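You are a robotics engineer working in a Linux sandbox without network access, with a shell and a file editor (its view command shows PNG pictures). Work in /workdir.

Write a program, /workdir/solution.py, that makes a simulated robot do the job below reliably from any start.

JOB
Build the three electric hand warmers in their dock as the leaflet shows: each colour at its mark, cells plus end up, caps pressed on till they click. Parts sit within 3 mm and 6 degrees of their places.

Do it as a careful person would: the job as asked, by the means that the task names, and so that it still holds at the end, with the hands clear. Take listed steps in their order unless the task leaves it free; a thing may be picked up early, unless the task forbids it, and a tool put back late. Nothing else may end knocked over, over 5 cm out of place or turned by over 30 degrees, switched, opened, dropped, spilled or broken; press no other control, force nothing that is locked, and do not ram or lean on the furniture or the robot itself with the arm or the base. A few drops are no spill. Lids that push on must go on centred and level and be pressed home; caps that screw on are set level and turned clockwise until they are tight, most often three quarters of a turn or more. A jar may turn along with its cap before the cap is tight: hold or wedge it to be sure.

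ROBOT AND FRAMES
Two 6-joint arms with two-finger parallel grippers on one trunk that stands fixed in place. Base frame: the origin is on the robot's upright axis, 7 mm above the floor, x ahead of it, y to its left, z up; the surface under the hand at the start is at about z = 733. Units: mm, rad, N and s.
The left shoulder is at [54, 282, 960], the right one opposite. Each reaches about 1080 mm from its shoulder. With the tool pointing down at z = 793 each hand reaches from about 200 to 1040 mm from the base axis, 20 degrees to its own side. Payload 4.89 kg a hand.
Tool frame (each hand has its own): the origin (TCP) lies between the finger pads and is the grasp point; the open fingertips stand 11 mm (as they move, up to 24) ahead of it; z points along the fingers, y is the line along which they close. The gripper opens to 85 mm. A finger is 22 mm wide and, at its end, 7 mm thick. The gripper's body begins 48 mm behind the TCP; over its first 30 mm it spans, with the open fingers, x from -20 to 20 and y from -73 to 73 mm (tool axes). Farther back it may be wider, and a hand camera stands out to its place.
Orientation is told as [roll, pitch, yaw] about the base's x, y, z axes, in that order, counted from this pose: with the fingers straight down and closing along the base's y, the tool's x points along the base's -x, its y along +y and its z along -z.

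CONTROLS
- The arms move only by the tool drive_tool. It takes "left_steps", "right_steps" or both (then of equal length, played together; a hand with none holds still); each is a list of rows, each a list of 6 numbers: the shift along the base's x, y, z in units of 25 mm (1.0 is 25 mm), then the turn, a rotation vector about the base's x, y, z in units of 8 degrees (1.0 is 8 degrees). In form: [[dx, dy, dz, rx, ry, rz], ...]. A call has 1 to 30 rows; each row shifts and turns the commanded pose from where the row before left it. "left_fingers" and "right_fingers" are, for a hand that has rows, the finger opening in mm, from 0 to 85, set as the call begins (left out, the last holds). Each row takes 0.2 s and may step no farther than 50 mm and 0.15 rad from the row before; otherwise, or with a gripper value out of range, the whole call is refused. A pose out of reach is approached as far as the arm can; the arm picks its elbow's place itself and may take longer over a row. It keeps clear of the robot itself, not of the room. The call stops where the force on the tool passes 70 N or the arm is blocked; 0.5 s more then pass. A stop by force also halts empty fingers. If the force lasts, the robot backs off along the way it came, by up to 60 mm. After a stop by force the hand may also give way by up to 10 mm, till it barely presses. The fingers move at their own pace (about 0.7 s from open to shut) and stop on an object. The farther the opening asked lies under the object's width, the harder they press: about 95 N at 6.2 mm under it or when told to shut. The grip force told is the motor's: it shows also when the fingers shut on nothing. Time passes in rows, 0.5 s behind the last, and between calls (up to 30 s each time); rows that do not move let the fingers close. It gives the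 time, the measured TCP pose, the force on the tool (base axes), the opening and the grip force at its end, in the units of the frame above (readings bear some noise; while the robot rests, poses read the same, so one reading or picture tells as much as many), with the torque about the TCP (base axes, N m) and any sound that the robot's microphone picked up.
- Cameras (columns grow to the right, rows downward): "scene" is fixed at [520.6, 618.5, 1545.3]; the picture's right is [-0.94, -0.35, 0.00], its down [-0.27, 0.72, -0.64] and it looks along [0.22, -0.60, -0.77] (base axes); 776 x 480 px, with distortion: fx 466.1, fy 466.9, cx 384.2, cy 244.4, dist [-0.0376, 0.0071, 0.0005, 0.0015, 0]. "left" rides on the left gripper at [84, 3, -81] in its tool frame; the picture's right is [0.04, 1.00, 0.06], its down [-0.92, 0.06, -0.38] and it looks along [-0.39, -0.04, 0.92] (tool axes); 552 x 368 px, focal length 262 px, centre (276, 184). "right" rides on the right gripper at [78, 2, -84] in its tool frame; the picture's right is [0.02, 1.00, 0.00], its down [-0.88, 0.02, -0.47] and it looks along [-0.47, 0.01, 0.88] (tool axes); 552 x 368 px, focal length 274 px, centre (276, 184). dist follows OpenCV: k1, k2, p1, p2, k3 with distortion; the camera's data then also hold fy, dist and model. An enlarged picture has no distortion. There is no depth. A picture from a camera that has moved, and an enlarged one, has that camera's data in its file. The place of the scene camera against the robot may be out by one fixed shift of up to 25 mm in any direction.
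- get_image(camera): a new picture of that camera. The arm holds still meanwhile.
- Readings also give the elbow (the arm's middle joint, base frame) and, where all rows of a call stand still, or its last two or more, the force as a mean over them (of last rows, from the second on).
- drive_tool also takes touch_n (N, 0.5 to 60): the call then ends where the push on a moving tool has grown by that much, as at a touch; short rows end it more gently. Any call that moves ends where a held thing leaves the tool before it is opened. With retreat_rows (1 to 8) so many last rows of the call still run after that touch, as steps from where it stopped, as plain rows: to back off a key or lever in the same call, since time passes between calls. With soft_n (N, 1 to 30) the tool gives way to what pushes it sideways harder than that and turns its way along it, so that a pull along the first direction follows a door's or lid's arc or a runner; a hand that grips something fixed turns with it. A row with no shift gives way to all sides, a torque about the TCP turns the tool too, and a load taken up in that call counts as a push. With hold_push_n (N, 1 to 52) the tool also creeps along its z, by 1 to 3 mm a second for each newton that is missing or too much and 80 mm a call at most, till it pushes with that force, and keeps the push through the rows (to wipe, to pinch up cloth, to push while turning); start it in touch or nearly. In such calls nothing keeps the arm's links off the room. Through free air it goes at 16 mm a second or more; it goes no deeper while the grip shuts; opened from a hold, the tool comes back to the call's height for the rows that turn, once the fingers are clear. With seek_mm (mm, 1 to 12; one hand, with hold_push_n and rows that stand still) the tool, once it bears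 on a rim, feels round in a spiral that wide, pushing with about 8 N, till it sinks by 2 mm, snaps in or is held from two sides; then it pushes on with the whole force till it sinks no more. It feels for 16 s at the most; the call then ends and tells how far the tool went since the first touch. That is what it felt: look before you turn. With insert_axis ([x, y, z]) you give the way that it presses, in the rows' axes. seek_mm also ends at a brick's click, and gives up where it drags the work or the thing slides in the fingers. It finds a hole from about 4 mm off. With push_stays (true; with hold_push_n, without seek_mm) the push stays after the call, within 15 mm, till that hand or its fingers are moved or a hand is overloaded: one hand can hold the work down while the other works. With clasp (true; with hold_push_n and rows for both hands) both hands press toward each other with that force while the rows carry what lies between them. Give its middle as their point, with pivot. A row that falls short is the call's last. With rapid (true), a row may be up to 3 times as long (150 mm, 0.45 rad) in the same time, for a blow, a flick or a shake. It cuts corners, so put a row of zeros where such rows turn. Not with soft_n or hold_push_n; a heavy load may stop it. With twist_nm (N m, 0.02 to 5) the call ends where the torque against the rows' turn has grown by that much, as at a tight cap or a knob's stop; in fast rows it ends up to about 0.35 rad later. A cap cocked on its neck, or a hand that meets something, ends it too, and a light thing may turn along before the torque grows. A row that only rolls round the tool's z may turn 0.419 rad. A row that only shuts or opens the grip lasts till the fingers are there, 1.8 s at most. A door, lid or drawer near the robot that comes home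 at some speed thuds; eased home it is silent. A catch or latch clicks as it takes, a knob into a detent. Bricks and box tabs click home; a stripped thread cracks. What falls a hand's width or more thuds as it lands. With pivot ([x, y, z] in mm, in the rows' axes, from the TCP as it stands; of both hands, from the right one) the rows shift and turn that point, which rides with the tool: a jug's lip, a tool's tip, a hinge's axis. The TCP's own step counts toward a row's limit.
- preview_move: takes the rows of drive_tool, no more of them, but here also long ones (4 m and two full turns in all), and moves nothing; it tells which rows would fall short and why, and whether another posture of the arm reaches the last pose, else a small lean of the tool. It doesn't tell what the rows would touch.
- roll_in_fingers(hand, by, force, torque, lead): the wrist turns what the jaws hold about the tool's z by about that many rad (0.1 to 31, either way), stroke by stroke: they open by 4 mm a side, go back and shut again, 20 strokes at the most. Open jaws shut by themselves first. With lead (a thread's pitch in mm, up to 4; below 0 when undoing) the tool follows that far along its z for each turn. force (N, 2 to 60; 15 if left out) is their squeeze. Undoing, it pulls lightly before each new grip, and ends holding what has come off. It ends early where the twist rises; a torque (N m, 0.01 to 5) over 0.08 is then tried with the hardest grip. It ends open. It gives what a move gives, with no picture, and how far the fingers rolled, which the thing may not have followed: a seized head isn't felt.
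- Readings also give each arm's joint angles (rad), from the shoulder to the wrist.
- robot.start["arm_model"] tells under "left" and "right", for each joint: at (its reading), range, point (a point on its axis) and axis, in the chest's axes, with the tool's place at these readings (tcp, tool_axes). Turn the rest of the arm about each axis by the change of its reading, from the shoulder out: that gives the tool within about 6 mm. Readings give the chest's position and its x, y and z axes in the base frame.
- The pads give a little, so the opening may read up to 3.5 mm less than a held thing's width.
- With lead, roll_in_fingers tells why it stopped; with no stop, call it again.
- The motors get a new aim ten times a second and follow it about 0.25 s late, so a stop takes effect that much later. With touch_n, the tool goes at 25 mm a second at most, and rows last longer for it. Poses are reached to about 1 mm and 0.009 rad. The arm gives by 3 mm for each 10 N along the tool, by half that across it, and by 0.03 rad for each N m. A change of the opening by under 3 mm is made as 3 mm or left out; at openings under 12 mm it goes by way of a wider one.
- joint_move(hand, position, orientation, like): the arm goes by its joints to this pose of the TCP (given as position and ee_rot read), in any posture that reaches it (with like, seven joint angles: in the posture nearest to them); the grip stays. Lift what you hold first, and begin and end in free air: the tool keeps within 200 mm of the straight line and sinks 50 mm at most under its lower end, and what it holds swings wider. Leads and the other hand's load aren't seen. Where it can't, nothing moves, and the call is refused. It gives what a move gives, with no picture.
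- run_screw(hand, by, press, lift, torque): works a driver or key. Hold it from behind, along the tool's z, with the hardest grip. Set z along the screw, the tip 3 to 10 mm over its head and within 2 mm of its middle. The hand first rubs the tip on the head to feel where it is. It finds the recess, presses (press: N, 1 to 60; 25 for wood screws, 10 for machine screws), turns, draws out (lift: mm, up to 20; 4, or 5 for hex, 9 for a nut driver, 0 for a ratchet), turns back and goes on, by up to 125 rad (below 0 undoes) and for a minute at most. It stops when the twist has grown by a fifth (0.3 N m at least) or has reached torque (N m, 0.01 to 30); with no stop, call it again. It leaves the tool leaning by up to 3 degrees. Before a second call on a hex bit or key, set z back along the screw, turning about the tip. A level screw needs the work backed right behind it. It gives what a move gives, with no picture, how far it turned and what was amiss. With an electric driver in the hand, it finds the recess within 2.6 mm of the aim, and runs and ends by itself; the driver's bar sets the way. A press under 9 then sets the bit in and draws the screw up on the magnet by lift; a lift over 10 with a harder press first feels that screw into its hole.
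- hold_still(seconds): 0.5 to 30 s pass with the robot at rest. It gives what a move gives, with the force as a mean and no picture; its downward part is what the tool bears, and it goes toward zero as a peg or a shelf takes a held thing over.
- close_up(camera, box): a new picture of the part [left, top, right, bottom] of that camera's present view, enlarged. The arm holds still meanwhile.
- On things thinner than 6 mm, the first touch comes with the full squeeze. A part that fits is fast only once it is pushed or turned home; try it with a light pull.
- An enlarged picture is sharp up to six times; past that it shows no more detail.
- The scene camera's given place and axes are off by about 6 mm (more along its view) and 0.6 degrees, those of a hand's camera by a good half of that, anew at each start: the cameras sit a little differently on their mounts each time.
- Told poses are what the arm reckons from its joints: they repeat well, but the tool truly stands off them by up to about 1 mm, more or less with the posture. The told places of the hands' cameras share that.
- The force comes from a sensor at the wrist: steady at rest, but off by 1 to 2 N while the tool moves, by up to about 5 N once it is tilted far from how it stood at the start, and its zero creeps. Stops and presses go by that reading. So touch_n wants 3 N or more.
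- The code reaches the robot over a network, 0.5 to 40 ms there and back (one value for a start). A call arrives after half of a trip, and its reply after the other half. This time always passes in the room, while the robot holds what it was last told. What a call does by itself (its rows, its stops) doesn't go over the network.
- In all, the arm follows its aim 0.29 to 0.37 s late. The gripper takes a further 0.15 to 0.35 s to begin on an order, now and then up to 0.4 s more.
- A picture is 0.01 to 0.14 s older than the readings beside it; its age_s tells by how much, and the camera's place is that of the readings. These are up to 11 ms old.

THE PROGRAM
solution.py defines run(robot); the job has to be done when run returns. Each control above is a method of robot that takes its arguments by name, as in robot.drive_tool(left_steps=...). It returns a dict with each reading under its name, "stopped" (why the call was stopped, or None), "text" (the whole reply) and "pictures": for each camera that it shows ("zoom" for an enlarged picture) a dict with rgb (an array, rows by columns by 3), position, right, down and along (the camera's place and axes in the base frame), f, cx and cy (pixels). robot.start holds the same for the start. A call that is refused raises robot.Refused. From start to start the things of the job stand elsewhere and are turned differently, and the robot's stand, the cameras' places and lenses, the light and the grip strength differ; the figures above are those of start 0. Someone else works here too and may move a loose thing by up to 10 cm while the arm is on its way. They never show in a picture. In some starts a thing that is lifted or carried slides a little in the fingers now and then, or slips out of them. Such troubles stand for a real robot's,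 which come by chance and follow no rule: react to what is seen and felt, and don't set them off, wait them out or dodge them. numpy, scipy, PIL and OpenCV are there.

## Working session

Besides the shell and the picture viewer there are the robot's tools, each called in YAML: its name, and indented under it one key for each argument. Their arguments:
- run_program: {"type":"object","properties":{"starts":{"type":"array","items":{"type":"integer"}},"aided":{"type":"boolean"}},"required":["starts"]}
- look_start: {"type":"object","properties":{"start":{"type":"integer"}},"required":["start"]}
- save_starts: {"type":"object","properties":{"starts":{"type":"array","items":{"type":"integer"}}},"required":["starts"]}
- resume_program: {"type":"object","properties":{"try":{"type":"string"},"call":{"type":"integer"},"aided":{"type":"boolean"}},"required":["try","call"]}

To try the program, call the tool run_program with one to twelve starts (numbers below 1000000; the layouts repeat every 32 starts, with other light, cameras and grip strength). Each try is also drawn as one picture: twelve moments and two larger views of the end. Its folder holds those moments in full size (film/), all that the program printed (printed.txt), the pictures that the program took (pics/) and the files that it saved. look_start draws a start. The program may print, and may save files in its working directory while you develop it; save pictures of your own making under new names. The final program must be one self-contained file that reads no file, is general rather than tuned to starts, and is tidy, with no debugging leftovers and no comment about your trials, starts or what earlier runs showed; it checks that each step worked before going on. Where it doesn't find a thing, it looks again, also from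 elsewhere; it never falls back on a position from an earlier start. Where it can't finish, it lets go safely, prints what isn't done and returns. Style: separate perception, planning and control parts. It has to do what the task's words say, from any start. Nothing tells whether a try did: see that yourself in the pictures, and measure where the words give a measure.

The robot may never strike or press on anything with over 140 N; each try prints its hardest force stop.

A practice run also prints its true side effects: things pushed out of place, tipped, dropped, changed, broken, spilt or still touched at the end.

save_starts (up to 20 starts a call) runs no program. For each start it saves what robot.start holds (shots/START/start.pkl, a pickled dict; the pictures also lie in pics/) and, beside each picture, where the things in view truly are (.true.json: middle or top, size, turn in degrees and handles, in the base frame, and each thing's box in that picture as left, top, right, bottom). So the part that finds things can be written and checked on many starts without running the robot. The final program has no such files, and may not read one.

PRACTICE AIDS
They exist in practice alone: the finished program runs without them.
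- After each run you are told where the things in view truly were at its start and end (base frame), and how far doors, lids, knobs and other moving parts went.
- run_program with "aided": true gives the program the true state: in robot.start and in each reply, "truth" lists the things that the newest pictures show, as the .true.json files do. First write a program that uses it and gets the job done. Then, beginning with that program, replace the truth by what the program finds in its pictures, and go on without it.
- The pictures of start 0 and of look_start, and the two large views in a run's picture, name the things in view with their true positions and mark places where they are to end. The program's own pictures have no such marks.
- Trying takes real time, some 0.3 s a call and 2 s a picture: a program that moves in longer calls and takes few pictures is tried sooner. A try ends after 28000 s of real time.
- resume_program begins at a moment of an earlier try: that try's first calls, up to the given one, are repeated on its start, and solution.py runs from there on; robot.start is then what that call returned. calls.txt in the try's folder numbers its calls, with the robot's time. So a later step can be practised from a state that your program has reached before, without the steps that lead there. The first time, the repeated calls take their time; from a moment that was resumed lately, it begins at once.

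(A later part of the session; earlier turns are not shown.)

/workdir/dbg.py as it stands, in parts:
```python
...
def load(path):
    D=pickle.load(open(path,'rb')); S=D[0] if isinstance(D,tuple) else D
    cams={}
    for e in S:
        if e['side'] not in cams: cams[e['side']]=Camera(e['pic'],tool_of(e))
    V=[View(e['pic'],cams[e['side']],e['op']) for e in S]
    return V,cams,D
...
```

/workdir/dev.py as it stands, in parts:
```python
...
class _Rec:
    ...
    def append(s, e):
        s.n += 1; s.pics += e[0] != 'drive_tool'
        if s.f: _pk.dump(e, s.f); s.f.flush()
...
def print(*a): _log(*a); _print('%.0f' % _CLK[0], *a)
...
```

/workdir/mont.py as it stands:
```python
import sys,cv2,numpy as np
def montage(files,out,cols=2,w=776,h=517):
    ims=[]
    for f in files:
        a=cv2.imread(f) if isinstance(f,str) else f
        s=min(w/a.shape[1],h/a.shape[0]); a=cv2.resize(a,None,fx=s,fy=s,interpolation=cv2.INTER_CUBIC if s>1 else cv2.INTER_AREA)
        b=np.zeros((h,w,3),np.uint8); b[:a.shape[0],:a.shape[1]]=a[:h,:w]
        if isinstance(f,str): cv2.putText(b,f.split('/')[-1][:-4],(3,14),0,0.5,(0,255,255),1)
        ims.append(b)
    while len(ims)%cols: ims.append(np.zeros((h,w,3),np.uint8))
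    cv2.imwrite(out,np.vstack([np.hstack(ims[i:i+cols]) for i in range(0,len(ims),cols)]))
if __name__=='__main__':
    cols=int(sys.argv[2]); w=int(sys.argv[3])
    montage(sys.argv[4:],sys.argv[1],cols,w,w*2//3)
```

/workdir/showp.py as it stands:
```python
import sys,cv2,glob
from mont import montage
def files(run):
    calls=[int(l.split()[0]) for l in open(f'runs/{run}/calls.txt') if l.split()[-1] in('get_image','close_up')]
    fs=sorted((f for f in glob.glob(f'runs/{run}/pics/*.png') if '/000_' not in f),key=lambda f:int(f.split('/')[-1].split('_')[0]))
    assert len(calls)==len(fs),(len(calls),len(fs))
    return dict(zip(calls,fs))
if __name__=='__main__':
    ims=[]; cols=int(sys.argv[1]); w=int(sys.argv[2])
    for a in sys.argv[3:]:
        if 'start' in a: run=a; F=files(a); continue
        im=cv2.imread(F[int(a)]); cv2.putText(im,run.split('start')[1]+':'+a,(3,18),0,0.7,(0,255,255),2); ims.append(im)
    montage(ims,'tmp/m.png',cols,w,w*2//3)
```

View /workdir/tmp/end34.png

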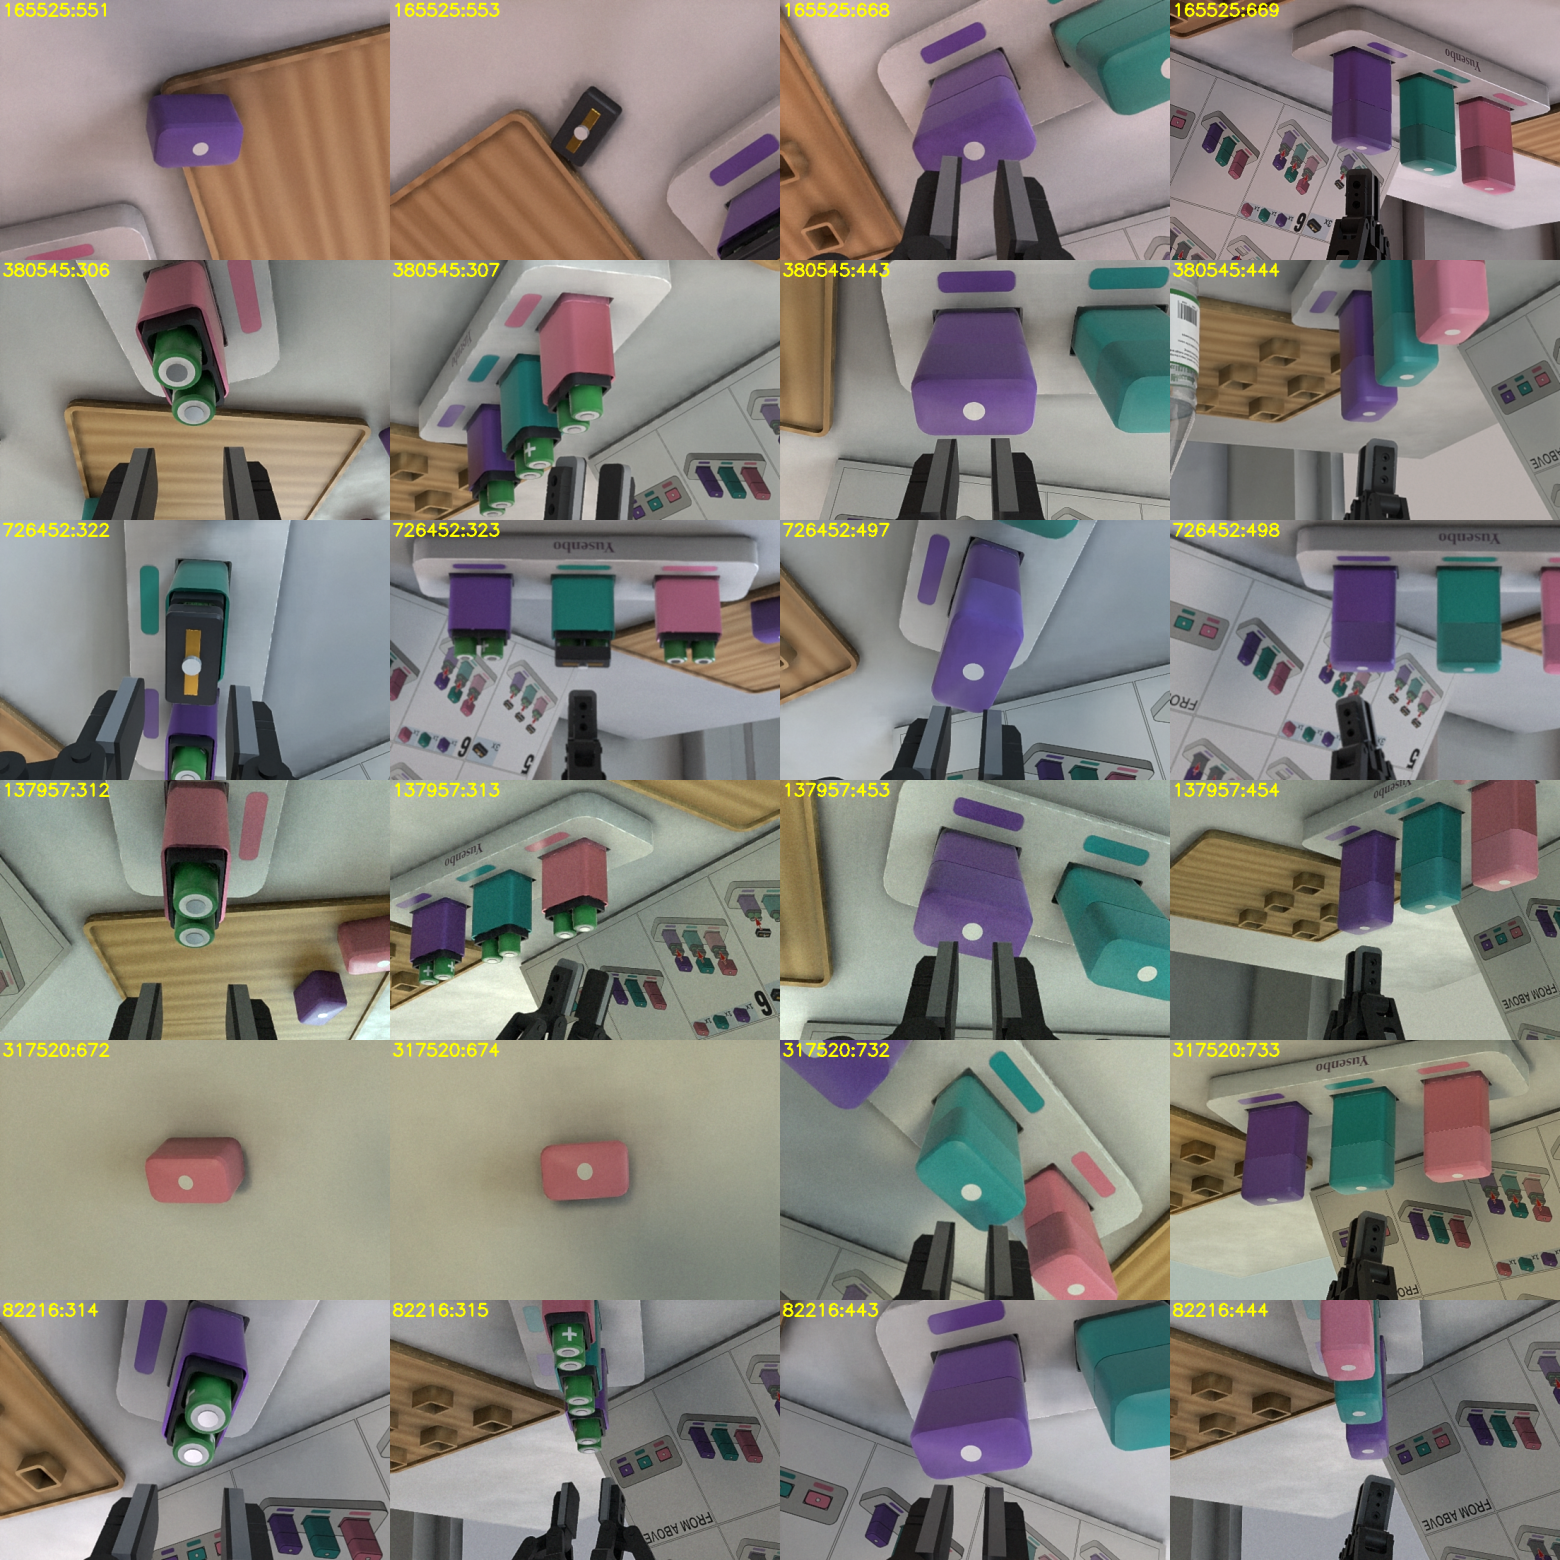

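View /workdir/tmp/ends.png

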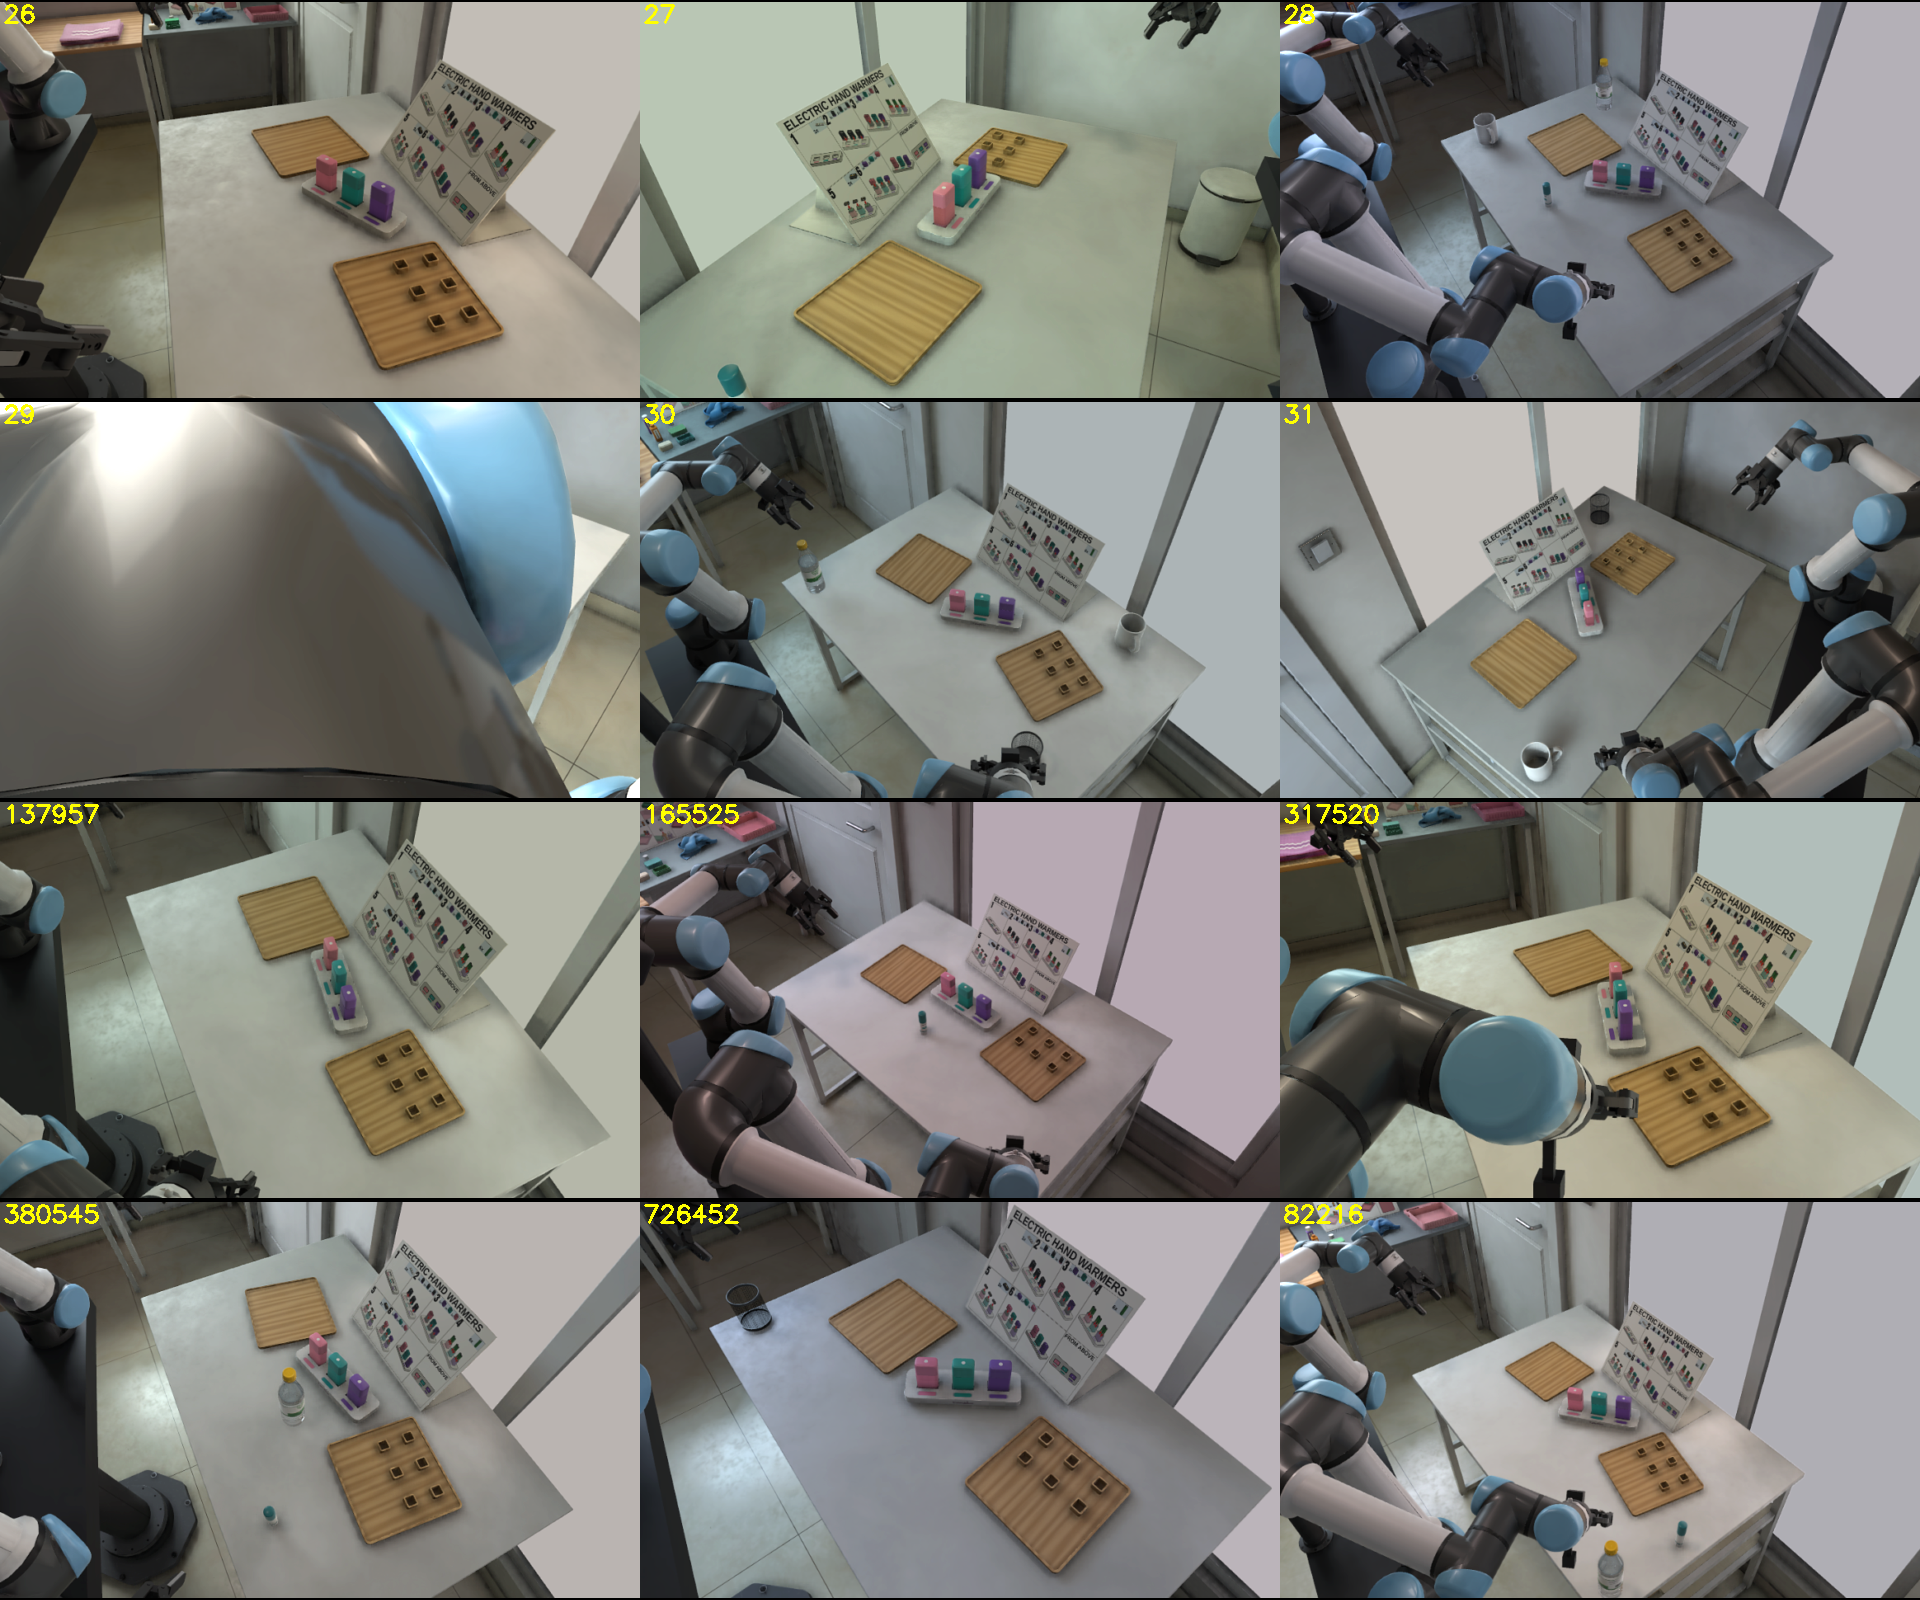

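```bash
cd /workdir && python3 - <<'E'
import cv2,numpy as np,json
from mont import montage
from showp import files
ims=[]
for run in ('034_start165525','034_start317520','033_start30'):
    F=files(run); ks=sorted(F)
    pairs=[k for k in ks if k+1 in F and k-1 not in F and k+2 not in F and 'zoom' in F[k] and 'zoom' in F[k+1]]
    pos=lambda k:np.array(json.load(open(F[k][:-4]+'.json'))['position'])
    pairs=[k for k in pairs if np.linalg.norm(pos(k)-pos(k+1))>50]
    print(run,len(pairs),pairs)
    def green(k):
        h=cv2.cvtColor(cv2.imread(F[k]),cv2.COLOR_BGR2HSV)[60:330,200:350]
        return ((h[...,0]>45)&(h[...,0]<75)&(h[...,1]>120)&(h[...,2]>30)).mean()
    g=[k for k in pairs if green(k)>0.02]
    print(g)
    for k in g[1:12:2]+[k+1 for k in g[11:12]]:
        im=cv2.imread(F[k]); im=np.clip(im*(170/np.percentile(im,85)),0,255).astype(np.uint8)[:,92:460].copy()
        cv2.putText(im,run.split('start')[1]+':'+str(k),(3,22),0,0.8,(0,255,255),2); ims.append(im)
montage(ims,'tmp/m.png',7,270,270)
E
```

```text
034_start165525 39 [135, 142, 151, 158, 166, 173, 181, 188, 196, 203, 211, 218, 226, 233, 242, 249, 257, 264, 273, 280, 289, 296, 424, 431, 439, 446, 454, 461, 564, 571, 580, 598, 611, 619, 626, 639, 648, 655, 668]
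[226, 242, 273, 280, 289, 296, 424, 431]
034_start317520 39 [128, 135, 143, 150, 159, 166, 289, 296, 304, 311, 319, 326, 335, 342, 350, 357, 365, 372, 485, 492, 501, 508, 516, 523, 531, 538, 547, 554, 563, 570, 578, 591, 601, 689, 696, 706, 714, 721, 732]
[335, 342, 350, 357, 365, 372, 485, 492, 501, 508, 516, 523, 531, 547, 563]
033_start30 40 [131, 138, 267, 274, 283, 290, 298, 305, 313, 320, 328, 335, 455, 462, 470, 477, 485, 492, 609, 616, 624, 629, 636, 665, 672, 681, 688, 697, 704, 712, 719, 728, 735, 745, 753, 760, 772, 780, 787, 798]
[455, 462, 470, 477, 485, 492, 609, 616, 624, 629, 636, 665, 672, 681, 688, 697, 712]
```

View /workdir/tmp/m.png

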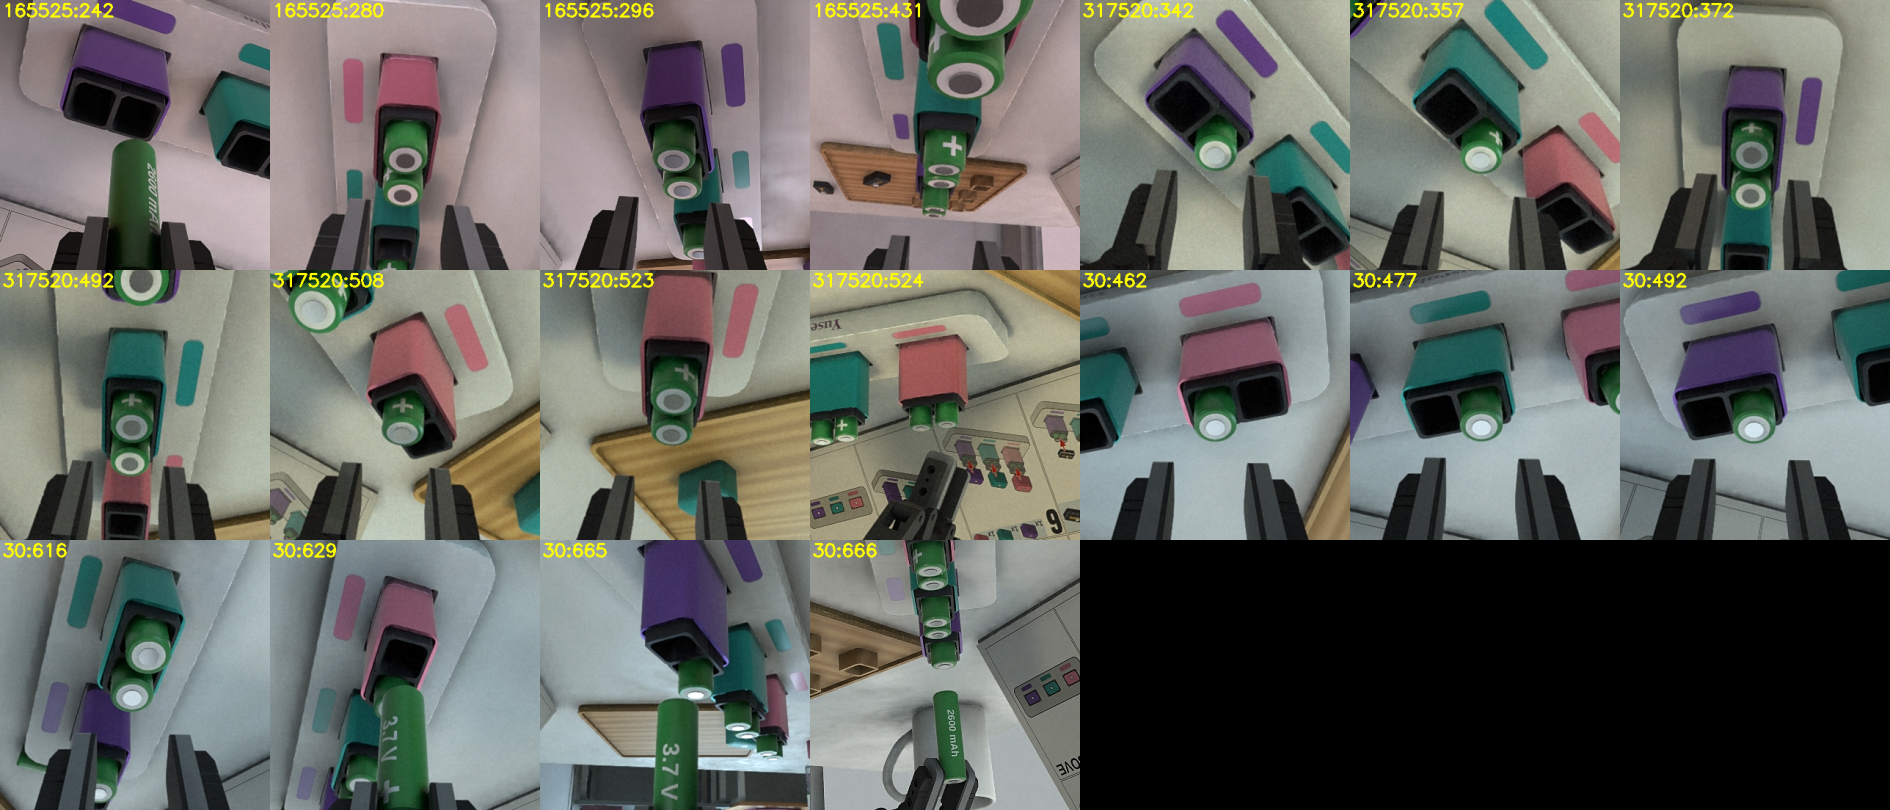

